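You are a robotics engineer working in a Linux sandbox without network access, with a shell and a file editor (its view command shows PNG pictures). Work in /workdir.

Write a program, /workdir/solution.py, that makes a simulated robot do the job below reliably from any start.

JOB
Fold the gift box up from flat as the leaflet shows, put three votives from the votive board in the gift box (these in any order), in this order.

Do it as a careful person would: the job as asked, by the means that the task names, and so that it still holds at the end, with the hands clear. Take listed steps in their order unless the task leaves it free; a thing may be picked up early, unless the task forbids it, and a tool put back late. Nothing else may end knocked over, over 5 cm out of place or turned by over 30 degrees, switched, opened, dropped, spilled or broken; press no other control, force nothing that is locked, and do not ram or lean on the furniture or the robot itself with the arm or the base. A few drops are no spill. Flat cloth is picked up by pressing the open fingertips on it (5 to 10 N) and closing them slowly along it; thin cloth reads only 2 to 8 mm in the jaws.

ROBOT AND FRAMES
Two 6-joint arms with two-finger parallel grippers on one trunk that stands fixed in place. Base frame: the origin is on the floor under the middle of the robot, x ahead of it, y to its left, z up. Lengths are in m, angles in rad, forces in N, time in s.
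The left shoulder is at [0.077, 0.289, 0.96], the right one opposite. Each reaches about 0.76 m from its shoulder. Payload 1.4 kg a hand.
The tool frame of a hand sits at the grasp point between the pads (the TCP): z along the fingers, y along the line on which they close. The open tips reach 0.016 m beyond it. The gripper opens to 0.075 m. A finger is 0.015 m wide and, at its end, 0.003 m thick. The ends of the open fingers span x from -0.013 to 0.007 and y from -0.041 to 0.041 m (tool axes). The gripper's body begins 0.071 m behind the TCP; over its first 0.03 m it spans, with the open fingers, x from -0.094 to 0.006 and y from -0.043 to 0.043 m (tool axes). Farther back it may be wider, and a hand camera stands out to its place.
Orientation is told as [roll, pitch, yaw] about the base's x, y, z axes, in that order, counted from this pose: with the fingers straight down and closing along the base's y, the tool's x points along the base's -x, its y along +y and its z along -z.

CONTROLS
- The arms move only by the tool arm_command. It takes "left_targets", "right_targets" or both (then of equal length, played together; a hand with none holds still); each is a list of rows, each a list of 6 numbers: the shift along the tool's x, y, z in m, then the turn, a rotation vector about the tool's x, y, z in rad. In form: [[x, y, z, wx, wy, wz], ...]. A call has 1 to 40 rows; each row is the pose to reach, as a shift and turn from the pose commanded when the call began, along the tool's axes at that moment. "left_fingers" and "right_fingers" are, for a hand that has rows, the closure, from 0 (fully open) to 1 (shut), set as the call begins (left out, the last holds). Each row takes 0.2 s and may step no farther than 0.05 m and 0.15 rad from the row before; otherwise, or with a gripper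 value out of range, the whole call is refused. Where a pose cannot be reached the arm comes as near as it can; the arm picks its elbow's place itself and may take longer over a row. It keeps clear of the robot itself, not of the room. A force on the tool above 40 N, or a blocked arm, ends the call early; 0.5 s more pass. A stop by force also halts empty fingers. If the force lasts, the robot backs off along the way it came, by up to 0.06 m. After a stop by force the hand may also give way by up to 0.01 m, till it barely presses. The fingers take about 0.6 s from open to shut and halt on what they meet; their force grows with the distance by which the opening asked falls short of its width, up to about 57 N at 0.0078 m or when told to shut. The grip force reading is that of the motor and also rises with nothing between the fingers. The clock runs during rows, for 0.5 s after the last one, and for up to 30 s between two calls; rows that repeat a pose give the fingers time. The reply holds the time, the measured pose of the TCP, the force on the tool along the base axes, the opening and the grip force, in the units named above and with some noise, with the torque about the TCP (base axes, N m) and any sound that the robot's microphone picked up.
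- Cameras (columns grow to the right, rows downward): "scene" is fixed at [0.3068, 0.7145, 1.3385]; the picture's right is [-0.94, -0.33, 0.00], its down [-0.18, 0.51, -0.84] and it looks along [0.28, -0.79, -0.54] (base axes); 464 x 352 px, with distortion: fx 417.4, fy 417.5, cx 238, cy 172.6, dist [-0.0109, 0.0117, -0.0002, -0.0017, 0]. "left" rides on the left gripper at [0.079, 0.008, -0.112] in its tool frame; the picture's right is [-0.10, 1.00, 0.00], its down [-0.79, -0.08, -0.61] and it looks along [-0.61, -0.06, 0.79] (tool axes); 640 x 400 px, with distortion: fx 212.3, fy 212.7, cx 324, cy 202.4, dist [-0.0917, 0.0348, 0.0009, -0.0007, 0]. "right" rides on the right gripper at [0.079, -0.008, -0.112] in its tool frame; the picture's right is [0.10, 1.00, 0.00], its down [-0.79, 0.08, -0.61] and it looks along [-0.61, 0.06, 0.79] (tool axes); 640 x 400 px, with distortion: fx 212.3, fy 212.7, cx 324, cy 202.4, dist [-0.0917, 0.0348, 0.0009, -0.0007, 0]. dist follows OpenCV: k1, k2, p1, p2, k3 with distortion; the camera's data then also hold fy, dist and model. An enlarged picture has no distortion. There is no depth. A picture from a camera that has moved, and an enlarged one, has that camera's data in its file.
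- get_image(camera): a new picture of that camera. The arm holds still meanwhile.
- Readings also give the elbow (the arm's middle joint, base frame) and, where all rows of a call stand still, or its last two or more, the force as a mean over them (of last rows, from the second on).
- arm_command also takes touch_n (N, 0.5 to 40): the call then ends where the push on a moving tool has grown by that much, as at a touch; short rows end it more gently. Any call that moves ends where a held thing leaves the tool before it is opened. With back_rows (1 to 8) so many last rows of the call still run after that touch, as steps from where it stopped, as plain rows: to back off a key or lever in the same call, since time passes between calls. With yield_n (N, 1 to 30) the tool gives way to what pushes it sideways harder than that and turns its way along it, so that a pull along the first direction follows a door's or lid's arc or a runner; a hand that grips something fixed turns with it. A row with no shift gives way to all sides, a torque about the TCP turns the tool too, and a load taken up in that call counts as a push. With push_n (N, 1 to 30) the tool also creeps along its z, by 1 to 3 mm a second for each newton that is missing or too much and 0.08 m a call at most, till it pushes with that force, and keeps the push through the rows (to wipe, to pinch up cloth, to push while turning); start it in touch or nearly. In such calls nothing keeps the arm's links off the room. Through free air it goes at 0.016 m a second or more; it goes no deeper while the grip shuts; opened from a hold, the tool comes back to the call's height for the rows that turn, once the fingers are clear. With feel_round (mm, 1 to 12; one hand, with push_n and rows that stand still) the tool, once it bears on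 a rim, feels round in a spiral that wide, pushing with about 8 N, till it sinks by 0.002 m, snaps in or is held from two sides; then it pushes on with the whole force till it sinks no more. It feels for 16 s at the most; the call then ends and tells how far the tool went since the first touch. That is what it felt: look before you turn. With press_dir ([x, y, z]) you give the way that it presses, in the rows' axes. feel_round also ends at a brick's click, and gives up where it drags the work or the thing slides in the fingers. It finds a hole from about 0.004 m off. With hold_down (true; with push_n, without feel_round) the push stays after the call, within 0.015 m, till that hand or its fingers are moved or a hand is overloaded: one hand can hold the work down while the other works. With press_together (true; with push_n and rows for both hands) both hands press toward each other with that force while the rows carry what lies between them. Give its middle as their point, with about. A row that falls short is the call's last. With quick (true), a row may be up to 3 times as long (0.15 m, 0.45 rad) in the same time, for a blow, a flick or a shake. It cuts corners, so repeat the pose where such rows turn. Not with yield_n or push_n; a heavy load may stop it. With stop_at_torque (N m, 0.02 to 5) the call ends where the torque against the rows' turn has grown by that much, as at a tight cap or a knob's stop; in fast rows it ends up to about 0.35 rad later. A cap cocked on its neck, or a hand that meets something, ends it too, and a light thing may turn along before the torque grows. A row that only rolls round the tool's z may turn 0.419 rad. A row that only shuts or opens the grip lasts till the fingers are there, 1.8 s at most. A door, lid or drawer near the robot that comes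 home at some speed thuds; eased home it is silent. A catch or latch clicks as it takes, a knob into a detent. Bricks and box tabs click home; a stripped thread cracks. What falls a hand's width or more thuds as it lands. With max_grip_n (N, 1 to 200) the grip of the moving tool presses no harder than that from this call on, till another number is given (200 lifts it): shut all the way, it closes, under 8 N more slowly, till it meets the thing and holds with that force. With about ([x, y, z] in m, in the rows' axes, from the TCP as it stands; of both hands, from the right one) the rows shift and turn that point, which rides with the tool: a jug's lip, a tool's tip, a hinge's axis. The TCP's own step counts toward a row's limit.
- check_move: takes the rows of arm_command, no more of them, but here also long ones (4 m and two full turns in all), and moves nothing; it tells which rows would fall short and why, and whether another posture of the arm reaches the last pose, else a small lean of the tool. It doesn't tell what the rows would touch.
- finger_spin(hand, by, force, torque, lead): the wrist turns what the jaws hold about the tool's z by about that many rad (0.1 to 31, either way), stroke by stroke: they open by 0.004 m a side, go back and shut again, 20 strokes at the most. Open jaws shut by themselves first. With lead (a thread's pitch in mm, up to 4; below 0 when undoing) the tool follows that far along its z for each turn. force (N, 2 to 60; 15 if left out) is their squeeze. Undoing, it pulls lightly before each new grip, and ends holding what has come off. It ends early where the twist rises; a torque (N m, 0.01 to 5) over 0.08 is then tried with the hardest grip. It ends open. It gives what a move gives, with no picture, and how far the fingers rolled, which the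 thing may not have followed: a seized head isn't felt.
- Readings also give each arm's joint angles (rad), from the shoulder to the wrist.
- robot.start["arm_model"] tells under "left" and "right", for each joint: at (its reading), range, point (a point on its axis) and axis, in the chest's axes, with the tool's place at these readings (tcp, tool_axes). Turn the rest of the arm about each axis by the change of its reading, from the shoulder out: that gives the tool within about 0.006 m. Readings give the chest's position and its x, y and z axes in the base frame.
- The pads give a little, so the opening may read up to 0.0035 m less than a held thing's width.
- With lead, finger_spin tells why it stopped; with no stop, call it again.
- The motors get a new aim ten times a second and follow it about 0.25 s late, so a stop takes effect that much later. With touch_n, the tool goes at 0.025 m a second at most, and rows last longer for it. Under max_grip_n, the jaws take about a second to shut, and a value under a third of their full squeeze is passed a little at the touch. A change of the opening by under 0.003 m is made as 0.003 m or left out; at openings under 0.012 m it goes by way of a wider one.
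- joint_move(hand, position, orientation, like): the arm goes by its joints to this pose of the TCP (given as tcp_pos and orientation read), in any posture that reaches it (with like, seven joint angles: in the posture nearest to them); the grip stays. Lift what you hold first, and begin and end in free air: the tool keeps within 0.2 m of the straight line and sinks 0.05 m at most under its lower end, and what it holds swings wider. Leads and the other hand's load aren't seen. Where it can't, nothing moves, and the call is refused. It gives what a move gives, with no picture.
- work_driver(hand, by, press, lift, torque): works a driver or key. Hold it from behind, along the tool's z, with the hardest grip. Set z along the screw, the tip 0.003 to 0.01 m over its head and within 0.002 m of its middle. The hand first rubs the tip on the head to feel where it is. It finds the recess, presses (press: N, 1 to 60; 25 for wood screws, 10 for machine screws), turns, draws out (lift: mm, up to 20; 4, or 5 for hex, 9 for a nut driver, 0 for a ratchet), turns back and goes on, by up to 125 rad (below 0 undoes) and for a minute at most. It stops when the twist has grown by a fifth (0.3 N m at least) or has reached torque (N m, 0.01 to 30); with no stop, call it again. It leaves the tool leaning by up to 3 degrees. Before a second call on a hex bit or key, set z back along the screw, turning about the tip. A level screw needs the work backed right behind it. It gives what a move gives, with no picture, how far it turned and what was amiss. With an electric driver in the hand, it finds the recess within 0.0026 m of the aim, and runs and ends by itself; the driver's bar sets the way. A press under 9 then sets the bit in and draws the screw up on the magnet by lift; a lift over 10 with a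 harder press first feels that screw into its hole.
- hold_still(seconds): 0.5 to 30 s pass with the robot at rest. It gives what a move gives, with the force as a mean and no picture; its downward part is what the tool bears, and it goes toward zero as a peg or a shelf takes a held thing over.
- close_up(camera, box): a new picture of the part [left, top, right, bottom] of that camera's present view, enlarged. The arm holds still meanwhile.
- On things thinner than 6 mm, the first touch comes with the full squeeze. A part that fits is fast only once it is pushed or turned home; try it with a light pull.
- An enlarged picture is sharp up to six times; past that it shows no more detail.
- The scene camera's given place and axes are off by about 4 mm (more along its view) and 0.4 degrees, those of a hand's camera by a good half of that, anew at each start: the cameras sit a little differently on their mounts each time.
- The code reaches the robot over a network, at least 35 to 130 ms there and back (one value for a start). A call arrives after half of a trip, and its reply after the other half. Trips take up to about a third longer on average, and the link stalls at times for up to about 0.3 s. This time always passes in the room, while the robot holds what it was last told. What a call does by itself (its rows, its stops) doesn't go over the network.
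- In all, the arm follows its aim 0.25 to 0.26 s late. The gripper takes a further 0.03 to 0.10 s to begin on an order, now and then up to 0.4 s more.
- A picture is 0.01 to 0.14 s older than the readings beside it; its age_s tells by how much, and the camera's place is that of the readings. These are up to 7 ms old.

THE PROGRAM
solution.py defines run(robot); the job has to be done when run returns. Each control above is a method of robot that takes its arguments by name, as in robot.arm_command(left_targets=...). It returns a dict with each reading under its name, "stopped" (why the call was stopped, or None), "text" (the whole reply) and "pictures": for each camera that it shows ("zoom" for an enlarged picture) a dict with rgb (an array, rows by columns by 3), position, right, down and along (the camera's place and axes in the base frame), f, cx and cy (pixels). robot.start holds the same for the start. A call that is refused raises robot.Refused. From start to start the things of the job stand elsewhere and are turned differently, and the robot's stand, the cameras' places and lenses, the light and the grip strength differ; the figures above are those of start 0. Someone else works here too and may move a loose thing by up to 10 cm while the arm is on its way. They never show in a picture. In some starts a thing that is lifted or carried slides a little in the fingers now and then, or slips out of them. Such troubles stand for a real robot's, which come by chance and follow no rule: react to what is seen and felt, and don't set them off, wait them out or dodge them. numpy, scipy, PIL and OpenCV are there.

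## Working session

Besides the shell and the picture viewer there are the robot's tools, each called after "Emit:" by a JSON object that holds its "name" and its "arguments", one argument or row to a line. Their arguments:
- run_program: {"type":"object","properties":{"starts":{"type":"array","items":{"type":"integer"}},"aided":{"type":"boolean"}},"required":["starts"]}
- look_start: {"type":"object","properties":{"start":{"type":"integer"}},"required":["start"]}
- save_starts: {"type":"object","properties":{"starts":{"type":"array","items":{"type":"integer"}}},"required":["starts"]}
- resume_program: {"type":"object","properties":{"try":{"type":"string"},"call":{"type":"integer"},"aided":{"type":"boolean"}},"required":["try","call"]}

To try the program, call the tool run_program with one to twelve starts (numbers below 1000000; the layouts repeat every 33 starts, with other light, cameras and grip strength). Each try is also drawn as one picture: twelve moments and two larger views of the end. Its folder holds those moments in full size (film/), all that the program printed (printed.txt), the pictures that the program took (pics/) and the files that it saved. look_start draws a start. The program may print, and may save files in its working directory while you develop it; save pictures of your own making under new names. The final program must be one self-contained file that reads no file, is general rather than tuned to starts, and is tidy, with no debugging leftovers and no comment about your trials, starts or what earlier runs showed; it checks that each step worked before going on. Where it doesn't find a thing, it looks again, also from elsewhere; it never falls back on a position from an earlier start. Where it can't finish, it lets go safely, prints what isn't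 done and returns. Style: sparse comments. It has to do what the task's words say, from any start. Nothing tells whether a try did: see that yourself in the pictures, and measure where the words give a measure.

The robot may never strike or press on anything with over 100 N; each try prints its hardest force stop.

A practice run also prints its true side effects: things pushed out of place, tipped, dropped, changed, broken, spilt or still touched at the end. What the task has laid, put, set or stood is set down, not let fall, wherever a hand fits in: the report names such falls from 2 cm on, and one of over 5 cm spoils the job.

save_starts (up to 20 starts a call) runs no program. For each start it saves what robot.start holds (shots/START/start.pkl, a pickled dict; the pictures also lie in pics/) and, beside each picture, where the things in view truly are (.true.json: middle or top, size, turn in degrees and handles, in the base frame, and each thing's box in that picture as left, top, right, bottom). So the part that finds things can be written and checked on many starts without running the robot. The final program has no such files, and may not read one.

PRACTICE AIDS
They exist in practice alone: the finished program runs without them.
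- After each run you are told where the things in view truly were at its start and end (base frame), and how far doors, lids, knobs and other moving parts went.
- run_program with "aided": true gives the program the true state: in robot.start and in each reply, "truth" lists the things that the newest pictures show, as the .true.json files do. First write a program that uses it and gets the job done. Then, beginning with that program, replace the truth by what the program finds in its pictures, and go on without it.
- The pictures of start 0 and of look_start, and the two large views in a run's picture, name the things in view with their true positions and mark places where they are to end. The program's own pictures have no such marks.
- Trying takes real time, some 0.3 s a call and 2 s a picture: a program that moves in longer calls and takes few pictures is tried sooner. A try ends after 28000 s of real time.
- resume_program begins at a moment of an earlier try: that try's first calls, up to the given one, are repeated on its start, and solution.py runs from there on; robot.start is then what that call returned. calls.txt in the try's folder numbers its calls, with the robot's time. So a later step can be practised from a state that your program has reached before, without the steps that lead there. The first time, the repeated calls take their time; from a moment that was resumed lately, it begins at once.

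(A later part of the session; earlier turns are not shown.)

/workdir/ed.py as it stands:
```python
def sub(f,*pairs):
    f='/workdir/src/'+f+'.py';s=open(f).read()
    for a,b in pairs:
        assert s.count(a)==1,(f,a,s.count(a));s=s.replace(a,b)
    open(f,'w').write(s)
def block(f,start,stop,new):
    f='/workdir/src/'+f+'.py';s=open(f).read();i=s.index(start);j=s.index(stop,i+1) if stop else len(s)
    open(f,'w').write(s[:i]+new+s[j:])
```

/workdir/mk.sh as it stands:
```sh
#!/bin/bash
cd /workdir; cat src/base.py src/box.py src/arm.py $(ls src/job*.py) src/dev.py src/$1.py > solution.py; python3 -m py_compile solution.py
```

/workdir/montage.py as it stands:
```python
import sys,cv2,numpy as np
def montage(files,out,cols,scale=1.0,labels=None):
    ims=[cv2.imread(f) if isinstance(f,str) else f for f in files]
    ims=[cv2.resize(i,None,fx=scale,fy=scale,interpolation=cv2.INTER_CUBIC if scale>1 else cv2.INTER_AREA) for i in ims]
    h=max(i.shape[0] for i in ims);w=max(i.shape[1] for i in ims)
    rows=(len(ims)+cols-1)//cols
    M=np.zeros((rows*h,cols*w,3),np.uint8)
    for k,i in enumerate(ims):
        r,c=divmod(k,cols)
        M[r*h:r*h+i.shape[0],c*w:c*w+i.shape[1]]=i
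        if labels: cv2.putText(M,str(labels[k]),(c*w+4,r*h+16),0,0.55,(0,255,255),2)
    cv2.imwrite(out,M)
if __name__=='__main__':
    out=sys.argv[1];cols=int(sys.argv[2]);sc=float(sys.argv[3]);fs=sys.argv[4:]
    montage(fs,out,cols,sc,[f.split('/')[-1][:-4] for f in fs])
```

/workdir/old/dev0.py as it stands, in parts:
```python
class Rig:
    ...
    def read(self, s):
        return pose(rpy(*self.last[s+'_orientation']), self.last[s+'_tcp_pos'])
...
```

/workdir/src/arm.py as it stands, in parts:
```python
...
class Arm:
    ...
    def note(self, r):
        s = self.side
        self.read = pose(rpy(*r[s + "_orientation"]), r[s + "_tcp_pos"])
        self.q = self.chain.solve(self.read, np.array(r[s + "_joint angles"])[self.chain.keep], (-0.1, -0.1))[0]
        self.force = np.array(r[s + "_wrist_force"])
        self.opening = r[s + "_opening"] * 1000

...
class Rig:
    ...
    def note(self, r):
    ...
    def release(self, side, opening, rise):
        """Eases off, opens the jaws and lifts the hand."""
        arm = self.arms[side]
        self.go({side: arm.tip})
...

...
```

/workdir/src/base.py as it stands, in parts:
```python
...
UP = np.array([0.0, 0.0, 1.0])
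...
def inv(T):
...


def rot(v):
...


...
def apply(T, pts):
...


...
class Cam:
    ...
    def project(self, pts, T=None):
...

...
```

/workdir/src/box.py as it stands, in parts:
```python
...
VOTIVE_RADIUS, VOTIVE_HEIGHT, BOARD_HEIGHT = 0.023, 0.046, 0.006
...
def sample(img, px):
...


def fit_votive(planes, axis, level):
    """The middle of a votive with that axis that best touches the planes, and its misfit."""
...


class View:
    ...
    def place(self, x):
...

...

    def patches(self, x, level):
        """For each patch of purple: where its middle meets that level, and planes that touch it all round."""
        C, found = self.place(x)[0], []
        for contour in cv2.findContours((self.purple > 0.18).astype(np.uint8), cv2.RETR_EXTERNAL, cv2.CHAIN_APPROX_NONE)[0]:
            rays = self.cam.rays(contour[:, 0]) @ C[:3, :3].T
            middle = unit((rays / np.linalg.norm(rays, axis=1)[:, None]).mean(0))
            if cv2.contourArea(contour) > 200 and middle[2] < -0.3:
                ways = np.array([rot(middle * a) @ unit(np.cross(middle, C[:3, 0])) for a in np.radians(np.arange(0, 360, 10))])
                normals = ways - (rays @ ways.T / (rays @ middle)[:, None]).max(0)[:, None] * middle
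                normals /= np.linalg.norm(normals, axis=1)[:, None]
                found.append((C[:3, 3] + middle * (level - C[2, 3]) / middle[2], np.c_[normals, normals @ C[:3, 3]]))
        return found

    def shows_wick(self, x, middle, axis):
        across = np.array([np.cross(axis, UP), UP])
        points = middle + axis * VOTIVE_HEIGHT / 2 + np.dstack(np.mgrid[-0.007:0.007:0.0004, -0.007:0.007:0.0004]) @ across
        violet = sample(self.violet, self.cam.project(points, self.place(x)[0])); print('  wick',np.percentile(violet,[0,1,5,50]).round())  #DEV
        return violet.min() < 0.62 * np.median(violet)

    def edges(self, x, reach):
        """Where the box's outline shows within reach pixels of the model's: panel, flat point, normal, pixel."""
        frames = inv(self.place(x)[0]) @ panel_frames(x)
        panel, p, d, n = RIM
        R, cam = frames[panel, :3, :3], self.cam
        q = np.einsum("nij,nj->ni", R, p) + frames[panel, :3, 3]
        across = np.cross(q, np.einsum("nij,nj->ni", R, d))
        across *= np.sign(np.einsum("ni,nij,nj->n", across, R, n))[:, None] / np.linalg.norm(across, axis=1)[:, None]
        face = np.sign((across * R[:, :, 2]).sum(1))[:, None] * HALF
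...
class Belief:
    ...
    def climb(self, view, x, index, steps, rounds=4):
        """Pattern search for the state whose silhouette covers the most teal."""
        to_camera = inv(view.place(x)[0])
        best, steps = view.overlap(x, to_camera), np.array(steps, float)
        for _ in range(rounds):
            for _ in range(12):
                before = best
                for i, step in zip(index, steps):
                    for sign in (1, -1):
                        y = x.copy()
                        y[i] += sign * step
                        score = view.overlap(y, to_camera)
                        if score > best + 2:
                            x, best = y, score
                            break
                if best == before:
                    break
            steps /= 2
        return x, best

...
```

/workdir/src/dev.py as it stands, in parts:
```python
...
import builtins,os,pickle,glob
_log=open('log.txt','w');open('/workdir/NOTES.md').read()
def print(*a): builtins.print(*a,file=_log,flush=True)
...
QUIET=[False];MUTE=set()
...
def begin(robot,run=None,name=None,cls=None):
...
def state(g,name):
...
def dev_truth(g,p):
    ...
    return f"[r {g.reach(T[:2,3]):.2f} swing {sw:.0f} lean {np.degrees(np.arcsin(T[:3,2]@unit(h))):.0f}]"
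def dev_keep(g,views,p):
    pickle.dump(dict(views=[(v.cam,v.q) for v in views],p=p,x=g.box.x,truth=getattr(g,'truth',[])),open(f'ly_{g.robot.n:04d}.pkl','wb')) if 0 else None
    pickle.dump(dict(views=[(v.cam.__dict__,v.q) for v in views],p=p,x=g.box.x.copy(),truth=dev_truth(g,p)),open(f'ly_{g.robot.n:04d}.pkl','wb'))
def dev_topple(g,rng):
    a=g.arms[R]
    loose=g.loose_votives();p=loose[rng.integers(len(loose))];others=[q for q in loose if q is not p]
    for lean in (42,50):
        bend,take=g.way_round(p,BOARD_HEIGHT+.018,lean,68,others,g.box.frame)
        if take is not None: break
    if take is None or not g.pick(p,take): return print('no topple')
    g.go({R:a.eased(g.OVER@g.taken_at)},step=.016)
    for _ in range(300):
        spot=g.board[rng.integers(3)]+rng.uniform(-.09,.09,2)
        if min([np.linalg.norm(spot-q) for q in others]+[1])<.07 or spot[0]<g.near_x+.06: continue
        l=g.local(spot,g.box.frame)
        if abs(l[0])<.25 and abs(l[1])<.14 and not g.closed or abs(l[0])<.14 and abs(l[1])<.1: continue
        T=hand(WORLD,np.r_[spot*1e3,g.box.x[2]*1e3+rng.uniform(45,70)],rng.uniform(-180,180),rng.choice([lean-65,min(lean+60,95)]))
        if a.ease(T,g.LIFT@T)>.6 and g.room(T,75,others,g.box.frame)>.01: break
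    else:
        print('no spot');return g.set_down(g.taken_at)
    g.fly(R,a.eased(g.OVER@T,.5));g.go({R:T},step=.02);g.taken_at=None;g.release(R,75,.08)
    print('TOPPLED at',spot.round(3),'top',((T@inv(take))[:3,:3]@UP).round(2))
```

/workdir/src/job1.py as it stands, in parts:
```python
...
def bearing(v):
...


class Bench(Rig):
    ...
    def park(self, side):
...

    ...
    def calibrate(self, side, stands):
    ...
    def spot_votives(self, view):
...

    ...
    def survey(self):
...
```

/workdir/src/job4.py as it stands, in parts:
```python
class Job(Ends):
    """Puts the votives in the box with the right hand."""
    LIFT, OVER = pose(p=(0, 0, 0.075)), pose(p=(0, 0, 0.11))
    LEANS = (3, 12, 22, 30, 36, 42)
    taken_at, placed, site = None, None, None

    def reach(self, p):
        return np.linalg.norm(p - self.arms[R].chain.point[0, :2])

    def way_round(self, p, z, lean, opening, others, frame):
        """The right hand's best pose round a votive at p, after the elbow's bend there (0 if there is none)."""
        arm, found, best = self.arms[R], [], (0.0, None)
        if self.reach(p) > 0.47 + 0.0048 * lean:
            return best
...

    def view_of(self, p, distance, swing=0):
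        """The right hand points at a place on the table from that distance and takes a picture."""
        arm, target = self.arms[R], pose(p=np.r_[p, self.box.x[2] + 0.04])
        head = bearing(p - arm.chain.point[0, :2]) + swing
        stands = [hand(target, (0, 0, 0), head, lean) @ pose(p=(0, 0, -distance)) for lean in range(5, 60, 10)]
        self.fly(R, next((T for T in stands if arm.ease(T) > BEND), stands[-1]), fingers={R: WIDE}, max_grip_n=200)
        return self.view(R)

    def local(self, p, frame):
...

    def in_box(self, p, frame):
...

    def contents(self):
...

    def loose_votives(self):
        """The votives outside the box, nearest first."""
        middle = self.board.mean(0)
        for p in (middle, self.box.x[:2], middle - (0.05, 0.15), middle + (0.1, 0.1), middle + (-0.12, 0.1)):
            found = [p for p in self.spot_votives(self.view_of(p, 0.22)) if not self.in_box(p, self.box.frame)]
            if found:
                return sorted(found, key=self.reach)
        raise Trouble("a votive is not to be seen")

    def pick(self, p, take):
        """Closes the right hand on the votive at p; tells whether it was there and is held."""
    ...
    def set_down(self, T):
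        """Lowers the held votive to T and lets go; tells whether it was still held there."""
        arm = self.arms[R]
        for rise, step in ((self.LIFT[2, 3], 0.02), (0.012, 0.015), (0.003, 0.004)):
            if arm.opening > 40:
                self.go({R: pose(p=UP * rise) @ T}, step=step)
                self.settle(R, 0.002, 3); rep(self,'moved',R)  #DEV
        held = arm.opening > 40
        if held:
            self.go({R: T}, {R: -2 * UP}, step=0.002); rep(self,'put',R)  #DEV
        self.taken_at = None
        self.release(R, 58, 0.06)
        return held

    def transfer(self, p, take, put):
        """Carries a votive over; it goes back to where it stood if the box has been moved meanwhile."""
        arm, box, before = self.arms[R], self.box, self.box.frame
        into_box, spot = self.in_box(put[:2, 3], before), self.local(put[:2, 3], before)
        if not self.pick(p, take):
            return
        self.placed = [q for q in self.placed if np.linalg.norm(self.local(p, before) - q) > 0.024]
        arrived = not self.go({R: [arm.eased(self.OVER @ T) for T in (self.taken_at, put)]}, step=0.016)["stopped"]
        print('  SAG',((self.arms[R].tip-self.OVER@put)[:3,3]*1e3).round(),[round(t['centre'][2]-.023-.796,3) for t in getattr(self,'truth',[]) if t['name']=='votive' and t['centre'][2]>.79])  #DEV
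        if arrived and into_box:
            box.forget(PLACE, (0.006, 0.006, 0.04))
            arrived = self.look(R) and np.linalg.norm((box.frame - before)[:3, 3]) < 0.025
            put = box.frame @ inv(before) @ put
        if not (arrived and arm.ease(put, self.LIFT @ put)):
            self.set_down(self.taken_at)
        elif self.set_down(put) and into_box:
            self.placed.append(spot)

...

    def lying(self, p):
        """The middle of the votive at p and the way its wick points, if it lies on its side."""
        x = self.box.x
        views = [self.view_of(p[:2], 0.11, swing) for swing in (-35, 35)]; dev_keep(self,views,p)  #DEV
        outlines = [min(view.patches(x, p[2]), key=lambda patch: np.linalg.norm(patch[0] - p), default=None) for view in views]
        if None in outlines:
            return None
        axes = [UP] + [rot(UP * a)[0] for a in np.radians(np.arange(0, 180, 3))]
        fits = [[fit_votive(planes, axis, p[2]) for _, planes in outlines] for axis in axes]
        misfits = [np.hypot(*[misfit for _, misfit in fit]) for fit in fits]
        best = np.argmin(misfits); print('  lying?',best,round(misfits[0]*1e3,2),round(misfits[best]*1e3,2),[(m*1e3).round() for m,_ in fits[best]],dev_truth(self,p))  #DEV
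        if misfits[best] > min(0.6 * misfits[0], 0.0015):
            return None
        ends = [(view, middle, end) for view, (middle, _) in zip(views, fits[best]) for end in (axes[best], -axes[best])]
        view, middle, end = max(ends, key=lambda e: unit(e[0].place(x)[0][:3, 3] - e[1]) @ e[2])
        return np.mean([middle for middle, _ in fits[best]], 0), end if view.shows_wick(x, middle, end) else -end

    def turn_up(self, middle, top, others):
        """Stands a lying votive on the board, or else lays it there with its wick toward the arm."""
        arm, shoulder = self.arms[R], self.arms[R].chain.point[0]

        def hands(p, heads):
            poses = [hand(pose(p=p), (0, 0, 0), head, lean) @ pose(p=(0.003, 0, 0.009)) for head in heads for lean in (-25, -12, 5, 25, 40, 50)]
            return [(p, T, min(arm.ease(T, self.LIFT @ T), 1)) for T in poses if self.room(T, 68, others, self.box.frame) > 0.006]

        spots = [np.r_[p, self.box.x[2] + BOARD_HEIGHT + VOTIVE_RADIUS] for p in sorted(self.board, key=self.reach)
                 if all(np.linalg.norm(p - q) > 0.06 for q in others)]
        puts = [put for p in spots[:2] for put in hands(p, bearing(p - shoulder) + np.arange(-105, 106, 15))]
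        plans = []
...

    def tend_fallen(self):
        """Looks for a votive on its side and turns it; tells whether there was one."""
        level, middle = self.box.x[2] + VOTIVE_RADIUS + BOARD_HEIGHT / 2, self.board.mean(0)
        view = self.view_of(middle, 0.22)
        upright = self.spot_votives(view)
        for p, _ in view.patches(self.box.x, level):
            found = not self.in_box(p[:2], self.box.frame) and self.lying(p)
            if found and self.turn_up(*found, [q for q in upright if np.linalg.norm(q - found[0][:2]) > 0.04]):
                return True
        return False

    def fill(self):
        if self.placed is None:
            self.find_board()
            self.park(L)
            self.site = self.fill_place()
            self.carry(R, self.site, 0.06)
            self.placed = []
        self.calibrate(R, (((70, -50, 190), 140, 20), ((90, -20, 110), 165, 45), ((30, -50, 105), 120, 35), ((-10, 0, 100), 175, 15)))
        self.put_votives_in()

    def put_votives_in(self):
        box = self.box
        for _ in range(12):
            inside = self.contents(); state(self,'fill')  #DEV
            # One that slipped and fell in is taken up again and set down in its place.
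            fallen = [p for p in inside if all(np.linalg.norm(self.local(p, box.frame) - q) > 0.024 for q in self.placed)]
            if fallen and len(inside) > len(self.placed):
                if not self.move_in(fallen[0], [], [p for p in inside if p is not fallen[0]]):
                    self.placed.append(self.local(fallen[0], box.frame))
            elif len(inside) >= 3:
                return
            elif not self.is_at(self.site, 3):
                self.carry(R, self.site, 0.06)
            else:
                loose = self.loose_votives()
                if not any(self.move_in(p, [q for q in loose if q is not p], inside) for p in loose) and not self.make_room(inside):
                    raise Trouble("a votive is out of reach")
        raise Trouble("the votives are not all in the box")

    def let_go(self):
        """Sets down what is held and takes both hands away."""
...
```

```bash
cd /workdir; python3 - <<'EOF'
import sys,re;sys.path.insert(0,'/workdir')
from ed import *
s=open('src/box.py').read()
i,j=s.index('    def shows_wick'),s.index('    def edges')
open('src/box.py','w').write(s[:i]+s[j:])
s=open('src/job4.py').read()
i,j=s.index('    def lying'),s.index('    def turn_up')
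s=s[:i]+'''    def lying(self, p):
        """The middle and the axis of the votive at p, if it lies on its side."""
        views = [self.view_of(p[:2], 0.11, swing) for swing in (-35, 35)]
        patches = [min(view.patches(self.box.x), key=lambda patch: np.linalg.norm(patch[0] - p), default=None) for view in views]
        if None in patches:
            return None
        axes = [UP] + [rot(UP * a)[0] for a in np.radians(np.arange(0, 180, 3))]
        fits = [[fit_votive(planes, axis, p[2]) for _, planes in patches] for axis in axes]
        misfits = [np.hypot(*[misfit for _, misfit in fit]) for fit in fits]
        best = np.argmin(misfits); print('  lying?',best,round(misfits[0]*1e3,2),round(misfits[best]*1e3,2),np.round([m*1e3 for m,_ in fits[best]]).tolist(),dev_truth(self,p))  #DEV
        if misfits[best] > min(0.6 * misfits[0], 0.0018):
            return None
        return np.mean([middle for middle, _ in fits[best]], 0), axes[best]

    def wick_way(self, middle, axis):
        """Which way the wick of a lying votive points, from a close look at its nearer end."""
        away = middle - self.arms[R].chain.point[0]
        end = -axis * np.sign(axis @ away)
        view = self.view_of(middle[:2], 0.11, np.clip((bearing(-end) - bearing(away) + 180) % 360 - 180, -50, 50), 25)
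        face = middle + end * VOTIVE_HEIGHT / 2 + np.dstack(np.mgrid[-33:27, -30:30]) / 3000 @ np.array([UP, np.cross(end, UP)])
        face = apply(view.cam.T @ inv(view.place(self.box.x)[0]), face)
        x, y = np.clip(view.cam.project(face[30, 30]), (50, 32), (view.cam.w - 50, view.cam.h - 32)).astype(int).tolist()
        zoom = Cam(self.note(self.robot.close_up(camera=R, box=[x - 48, y - 30, x + 48, y + 30]))["pictures"]["zoom"])
        red, green, blue = cv2.GaussianBlur(sample(zoom.rgb.astype(np.float32), zoom.project(face)), (0, 0), 1.2).T
        violet = ((red + blue) / 2 - green) / (green + 10); dev_wick(self,zoom,face,violet,end)  #DEV
        return end if violet.min() < 0.55 * np.median(violet) else -end

'''+s[j:]
i,j=s.index('    def tend_fallen'),s.index('    def fill(self)')
s=s[:i]+'''    def tend_fallen(self):
        """Looks for a votive on its side and turns it; tells whether it did."""
        for view in self.table_views():
            strays = [p for p, _ in view.patches(self.box.x) if 0.2 < self.reach(p[:2]) < 0.7 and not self.is_placed(p[:2])]
            for middle, axis in filter(None, map(self.lying, strays)):
                others = [q for q in self.spot_votives(view) if np.linalg.norm(q - middle[:2]) > 0.04]
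                if self.turn_up(middle, self.wick_way(middle, axis), others):
                    return True
            if any(not self.in_box(p[:2], self.box.frame) for p in strays):
                break
        return False

'''+s[j:]
open('src/job4.py','w').write(s)
sub('box',('''    def patches(self, x, level):
        """For each patch of purple: where its middle meets that level, and planes that touch it all round."""
        C, found = self.place(x)[0], []
''','''    def patches(self, x):
        """For each patch of purple: where a votive would be to show there, and planes that touch it all round."""
        C, level, found = self.place(x)[0], x[2] + VOTIVE_RADIUS + BOARD_HEIGHT / 2, []
'''))
sub('job4',('''    def view_of(self, p, distance, swing=0):''','''    def view_of(self, p, distance, swing=0, least_lean=5):'''),
('for lean in range(5, 60, 10)]','for lean in range(least_lean, 60, 10)]'),
('''    def loose_votives(self):
        """The votives outside the box, nearest first."""
        middle = self.board.mean(0)
        for p in (middle, self.box.x[:2], middle - (0.05, 0.15), middle + (0.1, 0.1), middle + (-0.12, 0.1)):
            found = [p for p in self.spot_votives(self.view_of(p, 0.22)) if not self.in_box(p, self.box.frame)]
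''','''    def is_placed(self, p):
        return any(np.linalg.norm(self.local(p, self.box.frame) - q) < 0.024 for q in self.placed)

    def table_views(self):
        middle = self.board.mean(0)
        for p in (middle, self.box.x[:2], middle - (0.05, 0.15), middle + (0.1, 0.1), middle + (-0.12, 0.1)):
            yield self.view_of(p, 0.22)

    def loose_votives(self):
        """The votives outside the box, nearest first."""
        for view in self.table_views():
            found = [p for p in self.spot_votives(view) if not self.in_box(p, self.box.frame)]
'''),
('''    taken_at, placed, site = None, None, None
''','''    taken_at, placed, site, mishap = None, None, None, False
'''),
('''        self.taken_at = None
        self.release(R, 58, 0.06)
''','''        self.taken_at, self.mishap = None, self.mishap or not held
        self.release(R, 58, 0.06)
'''),
('''        if not self.pick(p, take):
            return
''','''        if not self.pick(p, take):
            self.mishap = True
            return
'''),
('''        for _ in range(12):
            inside = self.contents(); state(self,'fill')  #DEV
''','''        for _ in range(14):
            inside = self.contents(); state(self,'fill')  #DEV
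            if self.mishap and self.tend_fallen():
                continue
'''),
('''[p for p in inside if all(np.linalg.norm(self.local(p, box.frame) - q) > 0.024 for q in self.placed)]''','''[p for p in inside if not self.is_placed(p)]'''))
s=open('src/dev.py').read()
i,j=s.index('def dev_keep'),s.index('def dev_topple')
s=s[:i]+'''def dev_wick(g,zoom,face,violet,end):
    im=zoom.rgb[:,:,::-1].copy();px=zoom.project(face)[[0,0,-1,-1],[0,-1,-1,0]]
    cv2.polylines(im,[px.round().astype(np.int32)],True,(0,255,255),1);r=violet.min()/np.median(violet)
    cv2.putText(im,f'{r:.2f}',(10,60),0,2,(0,255,0),3);cv2.imwrite(f'wick_{g.robot.n:04d}.jpg',im)
    print('  wick',round(float(r),2),round(float(np.median(violet)),2),'end',end.round(2))
'''+s[j:]
open('src/dev.py','w').write(s)
EOF
cat > src/e1.py <<'EOF'
def run(robot):
    g=begin(robot);QUIET[0]=True;g.placed=[]
    rng=np.random.default_rng(int(abs(robot.start['left_tcp_pos'][0])*1e5))
    g.survey();g.park(L)
    g.calibrate(R, (((70, -50, 190), 140, 20), ((90, -20, 110), 165, 45), ((30, -50, 105), 120, 35), ((-10, 0, 100), 175, 15)))
    for k in range(4):
        try:
            if not dev_topple(g,rng): continue
            for i in range(4):
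                if not g.tend_fallen(): break
            print('RESULT',[((np.array(t['centre'])*1e3).round().tolist(),t['tilt']) for t in g.truth if t['name']=='votive'])
        except Trouble as e:
            import traceback;print(traceback.format_exc()[-600:]);g.let_go()
EOF
python3 - <<'EOF'
s=open('/workdir/src/dev.py').read()
s=s.replace("print('no spot');return g.set_down(g.taken_at)","print('no spot');g.set_down(g.taken_at);return False").replace("@UP).round(2))\n","@UP).round(2));return True\n")
open('/workdir/src/dev.py','w').write(s)
EOF
tail -4 src/dev.py; ./mk.sh e1
```

```text
    else:
        print('no spot');g.set_down(g.taken_at);return False
    g.fly(R,a.eased(g.OVER@T,.5));g.go({R:T},step=.02);g.taken_at=None;g.release(R,75,.08)
    print('TOPPLED at',spot.round(3),'top',((T@inv(take))[:3,:3]@UP).round(2));return True
```

Emit:
{"name": "run_program", "arguments": {
  "starts": [329,335,353],
  "aided": true
}}

```text
start 329: the program ran to its end; ended at 580 s after 330 calls; force stops 0; side effects: fb votive1 was dropped, not set down; votive was let fall 6 cm into its place; picture: runs/114_start329/film.png
truly, at the start (base frame, m): gift box middle [0.439, 0.152, 0.741], turned -109.0 degrees; votive middle [0.543, -0.26, 0.769], turned -147.0 degrees; gift box inside top [0.443, 0.151, 0.743], turned -109.0 degrees; votive middle [0.496, -0.187, 0.769], turned -147.0 degrees; votive middle [0.449, -0.114, 0.769], turned -147.0 degrees; gift box right front ear middle [0.322, 0.06, 0.741], turned to -0.0 degrees (shut 90.0, open 0.0); gift box front wall middle [0.36, 0.178, 0.741], turned to -0.0 degrees (shut 90.0, open 0.0); gift box right outer wall middle [0.398, 0.029, 0.741], turned to 0.0 degrees (shut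 90.0, open 0.0); gift box right wall top middle [0.388, 0.0, 0.741], turned to -0.0 degrees (shut 90.0, open 0.0); gift box right inner wall middle [0.379, -0.027, 0.741], turned to -0.0 degrees (shut 90.0, open 0.0); gift box right back ear middle [0.477, 0.008, 0.741], turned to 0.0 degrees (shut 90.0, open 0.0); gift box left front ear middle [0.401, 0.296, 0.741], turned to -0.0 degrees (shut 90.0, open 0.0); gift box back wall middle [0.518, 0.125, 0.741], turned to -0.0 degrees (shut 90.0, open 0.0); gift box left outer wall middle [0.48, 0.275, 0.741], turned to 0.0 degrees (shut 90.0, open 0.0); gift box left wall top middle [0.49, 0.303, 0.741], turned to -0.0 degrees (shut 90.0, open 0.0); gift box left back ear middle [0.556, 0.244, 0.741], turned to 0.0 degrees (shut 90.0, open 0.0)
truly, at the end (base frame, m): gift box middle [0.439, 0.152, 0.741], turned -109.0 degrees; votive middle [0.445, -0.13, 0.769], turned 155.0 degrees; votive middle [0.493, -0.186, 0.769], turned 93.0 degrees; votive middle [0.55, -0.294, 0.769], turned -164.0 degrees; votive board middle [0.496, -0.187, 0.743], turned -147.0 degrees; gift box right inner wall middle [0.379, -0.027, 0.741], turned to -0.0 degrees (shut 90.0, open 0.0); gift box right wall top middle [0.388, 0.0, 0.741], turned to -0.0 degrees (shut 90.0, open 0.0); gift box right back ear middle [0.477, 0.008, 0.741], turned to 0.0 degrees (shut 90.0, open 0.0); gift box right outer wall middle [0.398, 0.029, 0.741], turned to 0.0 degrees (shut 90.0, open 0.0); gift box right front ear middle [0.322, 0.06, 0.741], turned to -0.0 degrees (shut 90.0, open 0.0); mailing box middle [0.428, 0.579, 0.762], turned 85.0 degrees; gift box left inner wall middle [0.499, 0.331, 0.741], turned to -0.0 degrees (shut 90.0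, open 0.0); gift box back wall middle [0.518, 0.125, 0.741], turned to -0.0 degrees (shut 90.0, open 0.0); gift box left outer wall middle [0.48, 0.275, 0.741], turned to 0.0 degrees (shut 90.0, open 0.0); gift box front wall middle [0.36, 0.178, 0.741], turned to -0.0 degrees (shut 90.0, open 0.0); gift box left back ear middle [0.556, 0.244, 0.741], turned to 0.0 degrees (shut 90.0, open 0.0)
truly, parts that move: gift box right front ear turns from 90 (shut) to 0 (open) degrees: -0 at the start, -0 to -0 on the way, -0 at the end; gift box front wall turns from 90 (shut) to 0 (open) degrees: -0 at the start, -0 to -0 on the way, -0 at the end; gift box right outer wall turns from 90 (shut) to 0 (open) degrees: 0 at the start, 0 to 0 on the way, 0 at the end; gift box right wall top turns from 90 (shut) to 0 (open) degrees: -0 at the start, -0 to -0 on the way, -0 at the end; gift box right inner wall turns from 90 (shut) to 0 (open) degrees: -0 at the start, -0 to -0 on the way, -0 at the end; gift box right back ear turns from 90 (shut) to 0 (open) degrees: 0 at the start, 0 to 0 on the way, 0 at the end; gift box left front ear turns from 90 (shut) to 0 (open) degrees: -0 at the start, -0 to -0 on the way, -0 at the end; gift box back wall turns from 90 (shut) to 0 (open) degrees: -0 at the start, -0 to -0 on the way, -0 at the end

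start 335: the program crashed; ended at 52 s after 30 calls; force stops 0; side effects: none; picture: runs/114_start335/film.png
truly, at the start (base frame, m): gift box middle [0.501, 0.304, 0.741], turned 82.0 degrees; votive middle [0.585, 0.003, 0.769], turned -177.0 degrees; gift box inside top [0.497, 0.305, 0.743], turned 82.0 degrees; votive middle [0.589, -0.084, 0.769], turned -177.0 degrees; votive middle [0.593, -0.171, 0.769], turned -177.0 degrees; gift box left back ear middle [0.402, 0.193, 0.741], turned to 0.0 degrees (shut 90.0, open 0.0); gift box back wall middle [0.419, 0.316, 0.741], turned to -0.0 degrees (shut 90.0, open 0.0); gift box left outer wall middle [0.482, 0.176, 0.741], turned to 0.0 degrees (shut 90.0, open 0.0); gift box left wall top middle [0.478, 0.146, 0.741], turned to -0.0 degrees (shut 90.0, open 0.0); gift box left inner wall middle [0.474, 0.117, 0.741], turned to -0.0 degrees (shut 90.0, open 0.0); gift box left front ear middle [0.564, 0.169, 0.741], turned to -0.0 degrees (shut 90.0, open 0.0); gift box right back ear middle [0.438, 0.439, 0.741], turned to -0.0 degrees (shut 90.0, open 0.0); gift box front wall middle [0.583, 0.292, 0.741], turned to -0.0 degrees (shut 90.0, open 0.0); gift box right outer wall middle [0.52, 0.433, 0.741], turned to 0.0 degrees (shut 90.0, open 0.0); gift box right wall top middle [0.524, 0.462, 0.741], turned to -0.0 degrees (shut 90.0, open 0.0); gift box right front ear middle [0.6, 0.416, 0.741], turned to -0.0 degrees (shut 90.0, open 0.0)
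truly, at the end (base frame, m): gift box middle [0.501, 0.304, 0.741], turned 82.0 degrees; votive middle [0.585, 0.003, 0.769], turned -177.0 degrees; gift box inside top [0.497, 0.305, 0.743], turned 82.0 degrees; votive middle [0.589, -0.084, 0.769], turned -177.0 degrees; votive middle [0.593, -0.171, 0.769], turned -177.0 degrees; gift box back wall middle [0.419, 0.316, 0.741], turned to -0.0 degrees (shut 90.0, open 0.0); gift box left outer wall middle [0.482, 0.176, 0.741], turned to 0.0 degrees (shut 90.0, open 0.0); gift box left wall top middle [0.478, 0.146, 0.741], turned to -0.0 degrees (shut 90.0, open 0.0); gift box front wall middle [0.583, 0.292, 0.741], turned to -0.0 degrees (shut 90.0, open 0.0); gift box left inner wall middle [0.474, 0.117, 0.741], turned to -0.0 degrees (shut 90.0, open 0.0); gift box right back ear middle [0.438, 0.439, 0.741], turned to -0.0 degrees (shut 90.0, open 0.0); gift box left front ear middle [0.564, 0.169, 0.741], turned to -0.0 degrees (shut 90.0, open 0.0); gift box right outer wall middle [0.52, 0.433, 0.741], turned to 0.0 degrees (shut 90.0, open 0.0); gift box right wall top middle [0.524, 0.462, 0.741], turned to -0.0 degrees (shut 90.0, open 0.0); gift box right front ear middle [0.6, 0.416, 0.741], turned to -0.0 degrees (shut 90.0, open 0.0); gift box right inner wall middle [0.528, 0.491, 0.741], turned to -0.0 degrees (shut 90.0, open 0.0)
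truly, parts that move: gift box left back ear turns from 90 (shut) to 0 (open) degrees: 0 at the start, 0 to 0 on the way, 0 at the end; gift box back wall turns from 90 (shut) to 0 (open) degrees: -0 at the start, -0 to -0 on the way, -0 at the end; gift box left outer wall turns from 90 (shut) to 0 (open) degrees: 0 at the start, 0 to 0 on the way, 0 at the end; gift box left wall top turns from 90 (shut) to 0 (open) degrees: -0 at the start, -0 to -0 on the way, -0 at the end; gift box left inner wall turns from 90 (shut) to 0 (open) degrees: -0 at the start, -0 to -0 on the way, -0 at the end; gift box left front ear turns from 90 (shut) to 0 (open) degrees: -0 at the start, -0 to -0 on the way, -0 at the end; gift box right back ear turns from 90 (shut) to 0 (open) degrees: -0 at the start, -0 to -0 on the way, -0 at the end; gift box front wall turns from 90 (shut) to 0 (open) degrees: -0 at the start, -0 to -0 on the way, -0 at the end
Traceback (most recent call last):
  File "solution.py", line 1850, in run
    g.calibrate(R, (((70, -50, 190), 140, 20), ((90, -20, 110), 165, 45), ((30, -50, 105), 120, 35), ((-10, 0, 100), 175, 15)))
    ~~~~~~~~~~~^^^^^^^^^^^^^^^^^^^^^^^^^^^^^^^^^^^^^^^^^^^^^^^^^^^^^^^^^^^^^^^^^^^^^^^^^^^^^^^^^^^^^^^^^^^^^^^^^^^^^^^^^^^^^^^^
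  File "solution.py", line 788, in calibrate
    self.fly(side, self.stand(side, *stand), fingers={side: WIDE}, max_grip_n=200)
    ~~~~~~~~^^^^^^^^^^^^^^^^^^^^^^^^^^^^^^^^^^^^^^^^^^^^^^^^^^^^^^^^^^^^^^^^^^^^^^
  File "solution.py", line 663, in fly
    return self.send({side: self.arms[side].flight(T)}, 1, **options)
                            ~~~~~~~~~~~~~~~~~~~~~~^^^
  File "solution.py", line 582, in flight
    raise Trouble(f"a place is out of the {self.side} arm's reach")
<run_path>.Trouble: a place is out of the right arm's reach

start 353: the program ran to its end; ended at 317 s after 174 calls; force stops 0; side effects: votive was let fall 3 cm into its place; votive was let fall 2 cm into its place; picture: runs/114_start353/film.png
truly, at the start (base frame, m): gift box middle [0.432, 0.019, 0.741], turned -105.0 degrees; votive middle [0.434, -0.258, 0.769], turned -85.0 degrees; gift box inside top [0.436, 0.018, 0.743], turned -105.0 degrees; votive middle [0.521, -0.251, 0.769], turned -85.0 degrees; votive middle [0.347, -0.266, 0.769], turned -85.0 degrees; votive board middle [0.434, -0.258, 0.743], turned -85.0 degrees; gift box right inner wall middle [0.383, -0.164, 0.741], turned to -0.0 degrees (shut 90.0, open 0.0); gift box front wall middle [0.352, 0.041, 0.741], turned to -0.0 degrees (shut 90.0, open 0.0); gift box right wall top middle [0.391, -0.135, 0.741], turned to -0.0 degrees (shut 90.0, open 0.0); gift box right front ear middle [0.321, -0.08, 0.741], turned to -0.0 degrees (shut 90.0, open 0.0); gift box right outer wall middle [0.399, -0.107, 0.741], turned to 0.0 degrees (shut 90.0, open 0.0); gift box left front ear middle [0.386, 0.161, 0.741], turned to -0.0 degrees (shut 90.0, open 0.0); gift box right back ear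 middle [0.479, -0.123, 0.741], turned to 0.0 degrees (shut 90.0, open 0.0); gift box left outer wall middle [0.466, 0.144, 0.741], turned to 0.0 degrees (shut 90.0, open 0.0); gift box left wall top middle [0.474, 0.173, 0.741], turned to -0.0 degrees (shut 90.0, open 0.0); gift box back wall middle [0.513, -0.003, 0.741], turned to -0.0 degrees (shut 90.0, open 0.0)
truly, at the end (base frame, m): gift box middle [0.432, 0.019, 0.741], turned -105.0 degrees; votive middle [0.516, -0.291, 0.769], turned 3.0 degrees; gift box inside top [0.436, 0.018, 0.743], turned -105.0 degrees; votive middle [0.465, -0.239, 0.769], turned 124.0 degrees; votive middle [0.347, -0.266, 0.769], turned -85.0 degrees; votive board middle [0.434, -0.258, 0.743], turned -85.0 degrees; gift box right inner wall middle [0.383, -0.164, 0.741], turned to -0.0 degrees (shut 90.0, open 0.0); gift box right wall top middle [0.391, -0.135, 0.741], turned to -0.0 degrees (shut 90.0, open 0.0); gift box right outer wall middle [0.399, -0.107, 0.741], turned to 0.0 degrees (shut 90.0, open 0.0); gift box right front ear middle [0.321, -0.08, 0.741], turned to -0.0 degrees (shut 90.0, open 0.0); gift box right back ear middle [0.479, -0.123, 0.741], turned to 0.0 degrees (shut 90.0, open 0.0); mailing box middle [0.571, 0.458, 0.762], turned 142.0 degrees; gift box front wall middle [0.352, 0.041, 0.741], turned to -0.0 degrees (shut 90.0, open 0.0); gift box back wall middle [0.513, -0.003, 0.741], turned to -0.0 degrees (shut 90.0, open 0.0); gift box left front ear middle [0.386, 0.161, 0.741], turned to -0.0 degrees (shut 90.0, open 0.0); gift box left inner wall middle [0.482, 0.202, 0.741], turned to -0.0 degrees (shut 90.0, open 0.0)
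truly, parts that move: gift box right inner wall turns from 90 (shut) to 0 (open) degrees: -0 at the start, -0 to -0 on the way, -0 at the end; gift box front wall turns from 90 (shut) to 0 (open) degrees: -0 at the start, -0 to -0 on the way, -0 at the end; gift box right wall top turns from 90 (shut) to 0 (open) degrees: -0 at the start, -0 to -0 on the way, -0 at the end; gift box right front ear turns from 90 (shut) to 0 (open) degrees: -0 at the start, -0 to -0 on the way, -0 at the end; gift box right outer wall turns from 90 (shut) to 0 (open) degrees: 0 at the start, 0 to 0 on the way, 0 at the end; gift box left front ear turns from 90 (shut) to 0 (open) degrees: -0 at the start, -0 to -0 on the way, -0 at the end; gift box right back ear turns from 90 (shut) to 0 (open) degrees: 0 at the start, 0 to 0 on the way, 0 at the end; gift box left outer wall turns from 90 (shut) to 0 (open) degrees: 0 at the start, 0 to 0 on the way, 0 at the end
```

```bash
cd /workdir; for s in 329 353; do echo == $s; grep -v "votives\|BEND\|moved:\|round:\|stance\|gripped\|put:\|lying? 0" runs/114_start$s/log.txt | cut -c1-170; done; python3 montage.py v/a.png 4 0.6 runs/114_start3*/wick_*.jpg
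```

```text
== 329
TOPPLED at [ 0.626 -0.297] top [-0.5  -0.75  0.42]
  lying? 42 4.52 0.78 [[609.0, -324.0, 760.0], [610.0, -318.0, 761.0]] | T [ 605. -324.  763.] tilt 90 yaw 146.0
  wick -0.02 0.39 end [-0.54 -0.84  0.  ]
  turn_up 5.97 [r 0.55 swing -121 lean -25] [r 0.43 swing -74 lean 50] [ 0.17 -0.2   0.97]
RESULT [([445.0, -130.0, 769.0], 0), ([496.0, -187.0, 769.0], 0), ([543.0, -260.0, 769.0], 0)]
TOPPLED at [ 0.536 -0.168] top [-0.66  0.62  0.42]
  lying? 15 4.51 0.87 [[515.0, -160.0, 765.0], [516.0, -157.0, 765.0]] | T [ 515. -162.  769.] tilt 90 yaw -133.0
  wick -0.02 0.44 end [-0.74  0.67 -0.  ]
  turn_up 5.51 [r 0.48 swing -59 lean 50] [r 0.45 swing 91 lean -12] [ 0.11 -0.46  0.88]
RESULT [([445.0, -130.0, 769.0], 0), ([493.0, -186.0, 769.0], 0), ([543.0, -260.0, 769.0], 0)]
TOPPLED at [ 0.413 -0.203] top [-0.31 -0.85  0.42]
  lying? 37 3.7 0.82 [[398.0, -228.0, 762.0], [398.0, -225.0, 761.0]] | T [ 399. -229.  763.] tilt 90 yaw 161.0
  wick -0.03 0.4 end [-0.31 -0.95  0.  ]
  turn_up 5.85 [r 0.35 swing -121 lean -25] [r 0.49 swing -74 lean 50] [ 0.08 -0.25  0.97]
RESULT [([445.0, -130.0, 769.0], 0), ([493.0, -186.0, 769.0], 0), ([545.0, -275.0, 769.0], 0)]
TOPPLED at [ 0.554 -0.268] top [-0.21  0.88  0.42]
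  lying? 26 5.23 0.91 [[547.0, -259.0, 765.0], [548.0, -254.0, 766.0]] | T [ 546. -259.  769.] tilt 90 yaw -166.0
  wick -0.02 0.44 end [-0.26  0.97 -0.  ]
  turn_up 5.85 [r 0.49 swing -80 lean 50] [r 0.49 swing -106 lean -25] [0.05 0.25 0.97]
RESULT [([445.0, -130.0, 769.0], 0), ([493.0, -186.0, 769.0], 0), ([550.0, -294.0, 769.0], 0)]
== 353
TOPPLED at [ 0.529 -0.301] top [-0.05  0.91  0.42]
RESULT [([516.0, -292.0, 769.0], 89), ([347.0, -266.0, 769.0], 0), ([434.0, -258.0, 769.0], 0)]
no topple
TOPPLED at [ 0.438 -0.329] top [-0.33 -0.85  0.42]
  lying? 38 4.35 0.85 [[423.0, -346.0, 758.0], [425.0, -339.0, 758.0]] | T [ 419. -344.  763.] tilt 90 yaw 159.0
  wick -0.02 0.39 end [-0.36 -0.93  0.  ]
  turn_up 6.1 [r 0.37 swing -105 lean -25] [r 0.36 swing -89 lean 50] [ 0.02 -0.26  0.97]
RESULT [([516.0, -292.0, 769.0], 89), ([418.0, -266.0, 769.0], 0), ([347.0, -266.0, 769.0], 0)]
TOPPLED at [ 0.498 -0.258] top [ 0.18 -0.89  0.42]
RESULT [([516.0, -291.0, 769.0], 90), ([465.0, -239.0, 769.0], 0), ([347.0, -266.0, 769.0], 0)]
```

View /workdir/v/a.png

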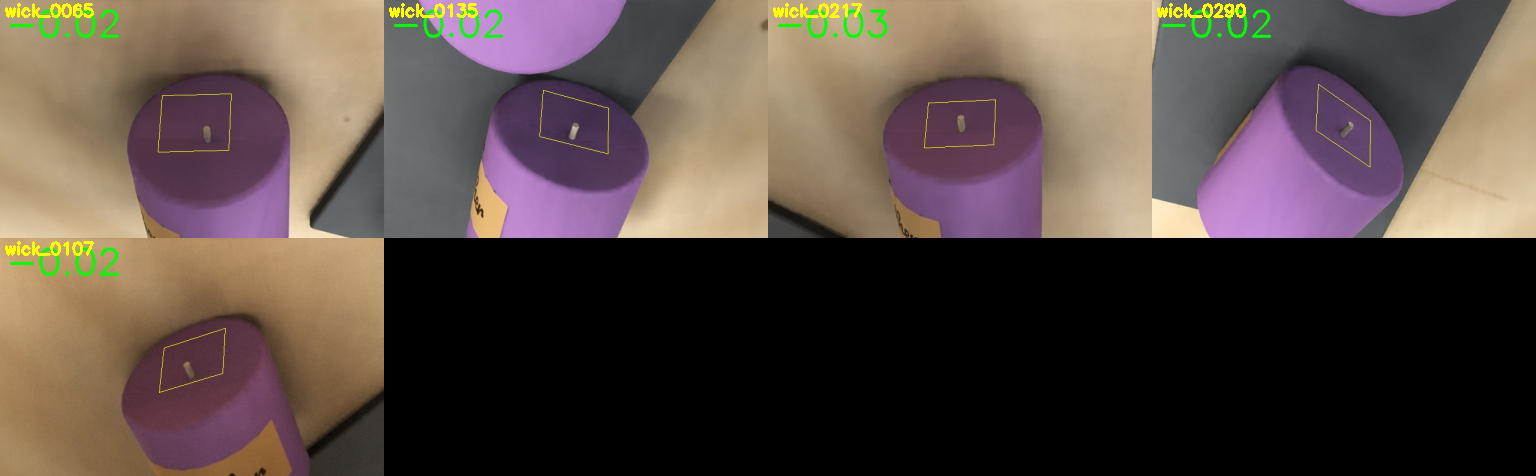

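```bash
cd /workdir; tail -22 runs/114_start329/log.txt | cut -c1-200; echo; sed -n 1,26p runs/114_start353/log.txt | cut -c1-200; ls runs/114_start353/pics | grep png | tr '\n' ' '
```

```text
stance 42.0 -0.028
  votives [ 551 -273][ 6  2 -7] [ 444 -128][-1  2 -7] [ 496 -182][ 3  4 -8]
  votives [ 552 -272][ 7  3 -4] [ 496 -180][ 3  6 -5]
   round: +[342.3 225.9 17.2] -[405.6 249.7 16.8] al 0.4 w 67.7 N 0 F [ 1 -2  1]  box 0.439 0.152 -109
   gripped: +[351.4 232.0 18.6] -[393.9 248.1 18.3] al 0.4 w 45.5 N 22 F [ 1 -2  2]  box 0.439 0.152 -109
  BEND r dev_topple 42 z 0.90
TOPPLED at [ 0.554 -0.268] top [-0.21  0.88  0.42]
  lying? 26 5.23 0.91 [[547.0, -259.0, 765.0], [548.0, -254.0, 766.0]] | T [ 546. -259.  769.] tilt 90 yaw -166.0
  votives [ 534 -258][-12   1   2] [ 490 -185][-3  1  1] [ 441 -131][-4 -1  1]
  wick -0.02 0.44 end [-0.26  0.97 -0.  ]
  turn_up 5.85 [r 0.49 swing -80 lean 50] [r 0.49 swing -106 lean -25] [0.05 0.25 0.97]
   round: +[347.2 260.6 13.8] -[383.6 203.2 13.3] al 0.4 w 68.0 N 0 F [0 1 1]  box 0.439 0.152 -109
   gripped: +[353.6 250.4 11.6] -[377.6 212.5 11.2] al 0.6 w 44.9 N 22 F [ 2 -2  1]  box 0.439 0.152 -109
  BEND r turn_up 38 z 0.89
   moved: +[370.7 260.3 103.5] -[374.9 215.6 103.6] al -0.0 w 44.9 N 22 F [ 0 -1 -1]  box 0.439 0.152 -109
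   moved: +[371.1 258.2 39.8] -[375.1 213.5 40.2] al -0.5 w 44.9 N 22 F [ 1 -1  0]  box 0.439 0.152 -109
   moved: +[370.8 259.9 29.9] -[374.7 215.1 30.0] al -0.1 w 44.9 N 22 F [ 0 -3  1]  box 0.439 0.152 -109
   put: +[371.1 258.8 23.7] -[375.1 214.1 24.1] al -0.4 w 44.9 N 22 F [ 0 -2  0]  box 0.439 0.152 -109
  lying? 0 0.76 0.76 [[551.0, -293.0, 765.0], [552.0, -288.0, 767.0]] | T [ 550. -294.  769.] tilt 0 yaw -164.0
  lying? 0 0.78 0.78 [[493.0, -183.0, 768.0], [493.0, -180.0, 769.0]] | T [ 493. -186.  769.] tilt 0 yaw 93.0
  lying? 0 0.58 0.58 [[443.0, -127.0, 769.0], [443.0, -125.0, 769.0]] | T [ 445. -130.  769.] tilt 0 yaw 155.0
RESULT [([445.0, -130.0, 769.0], 0), ([493.0, -186.0, 769.0], 0), ([550.0, -294.0, 769.0], 0)]

  votives [ 512 -269][ -9 -18   5] [ 423 -276][-11 -18   5] [ 334 -283][-13 -17   5]
  votives [ 520 -249][-1  2  0] [ 435 -258][1 0 0] [ 348 -267][ 1 -1  0]
stance 42.0 -0.028
  votives [ 531 -244][10  7 -7] [ 439 -257][ 5  1 -4]
  votives [ 530 -243][ 9  8 -4] [ 439 -253][ 5  5 -3]
   round: +[209.9 136.7 17.1] -[253.7 188.7 17.3] al -0.2 w 68.0 N 0 F [ 1 -2  0]  box 0.432 0.019 -105
   gripped: +[216.6 147.4 17.9] -[245.3 181.4 18.2] al -0.4 w 44.5 N 23 F [ 2 -1  1]  box 0.432 0.019 -105
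TOPPLED at [ 0.529 -0.301] top [-0.05  0.91  0.42]
  lying? 0 2.93 2.93 [[442.0, -258.0, 762.0], [441.0, -252.0, 763.0]] | T [ 434. -258.  769.] tilt 0 yaw -85.0
  lying? 0 3.09 3.09 [[357.0, -269.0, 761.0], [354.0, -260.0, 763.0]] | T [ 347. -266.  769.] tilt 0 yaw -85.0
RESULT [([516.0, -292.0, 769.0], 89), ([347.0, -266.0, 769.0], 0), ([434.0, -258.0, 769.0], 0)]
  votives [ 434 -259][ 0 -1  0] [ 348 -268][ 1 -2 -1]
stance 42.0 -0.028
  votives [ 434 -256][0 2 0] [ 356 -264][ 9  2 -4]
  votives [ 428 -259][-6 -1  1]
no topple
  votives [ 434 -258][0 0 0] [ 348 -268][ 1 -2 -1]
stance 42.0 -0.028
  votives [ 440 -256][ 6  2 -3] [ 353 -265][ 6  1 -3]
  votives [ 435 -257][ 1  1 -1] [ 354 -265][ 7  1 -3]
   round: +[239.0 65.8 20.0] -[302.8 89.2 19.9] al 0.0 w 68.0 N 0 F [ 1 -1  1]  box 0.432 0.019 -105
   gripped: +[248.3 70.6 21.0] -[290.7 86.3 21.0] al 0.0 w 45.2 N 24 F [0 0 1]  box 0.432 0.019 -105
TOPPLED at [ 0.438 -0.329] top [-0.33 -0.85  0.42]
  lying? 38 4.35 0.85 [[423.0, -346.0, 758.0], [425.0, -339.0, 758.0]] | T [ 419. -344.  763.] tilt 90 yaw 159.0
  votives [ 348 -267][ 1 -1  0]
  wick -0.02 0.39 end [-0.36 -0.93  0.  ]
000_left.png 000_right.png 000_scene.png 004_left.png 009_left.png 013_left.png 017_left.png 021_left.png 025_left.png 031_right.png 035_right.png 038_right.png 042_right.png 046_right.png 050_right.png 054_right.png 071_right.png 074_right.png 078_right.png 082_right.png 085_right.png 089_right.png 093_right.png 096_right.png 101_right.png 105_right.png 108_right.png 123_right.png 126_right.png 130_right.png 133_right.png 134_zoom.png 158_right.png 161_right.png 164_right.png 168_right.png 171_right.png 174_right.png 178_right.png 181_right.png 196_right.png 199_right.png 202_right.png 205_right.png 209_right.png 
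```

```bash
cd /workdir; P=runs/114_start353/pics; python3 montage.py v/a.png 3 0.8 $P/{071,074,078,082,085,089}_right.png; tail -28 runs/114_start329/calls.txt | head -14
```

```text
303 537.1 s arm_command
304 538.3 s arm_command
305 539.3 s arm_command
306 540.4 s arm_command
307 541.2 s arm_command
308 542.6 s arm_command
309 544.0 s arm_command
310 549.7 s arm_command
311 551.5 s arm_command
312 551.6 s get_image
313 554.1 s arm_command
314 555.9 s arm_command
315 556.0 s get_image
316 559.1 s arm_command
```

View /workdir/v/a.png

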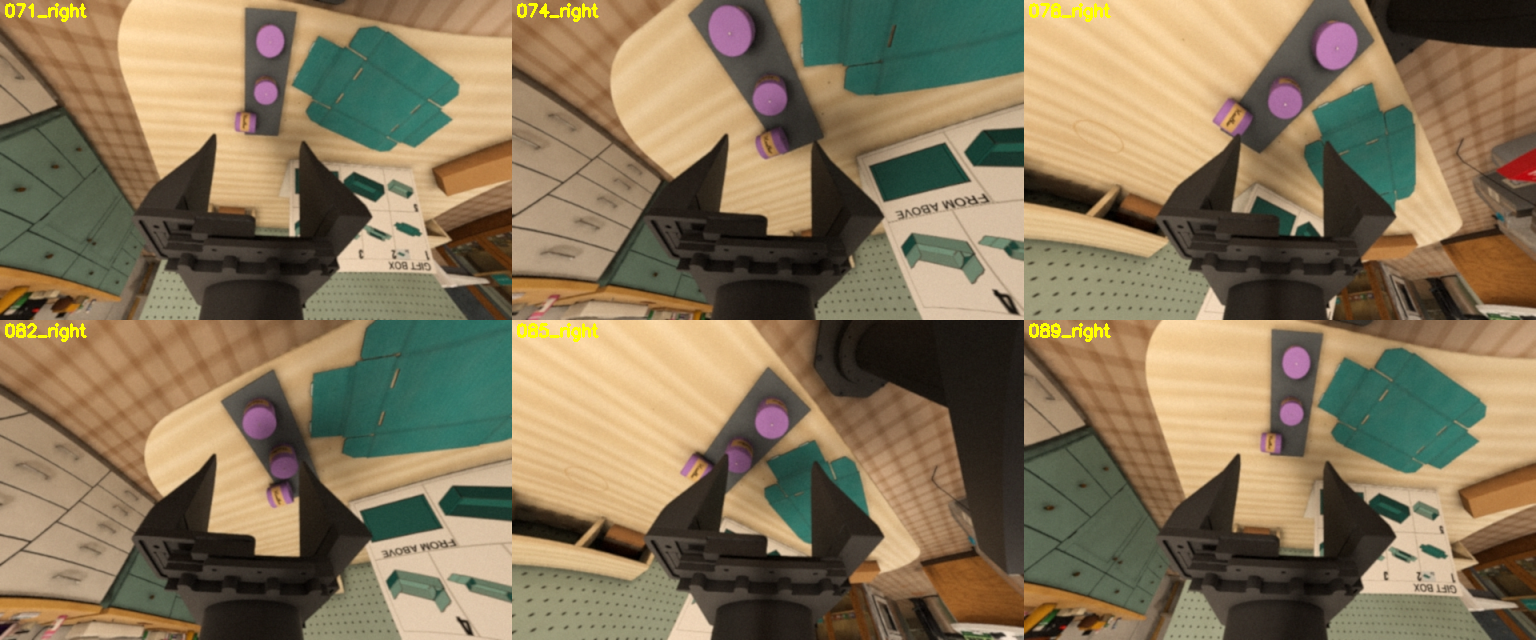

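```bash
cd /workdir; cat > src/e1.py <<'EOF'
def run(robot):
    r=robot.start
    print({k:r[k] for k in r if k.startswith('right_')},r['text'][:300])
    for i in range(2):
        r=robot.get_image(camera='right');print(r['time'],r['right_opening'],[(t['centre'],t['tilt']) for t in r['truth'] if t['name']=='votive'])
    robot.get_image(camera='scene')
EOF
./mk.sh e1
```

```text
(no output)
```

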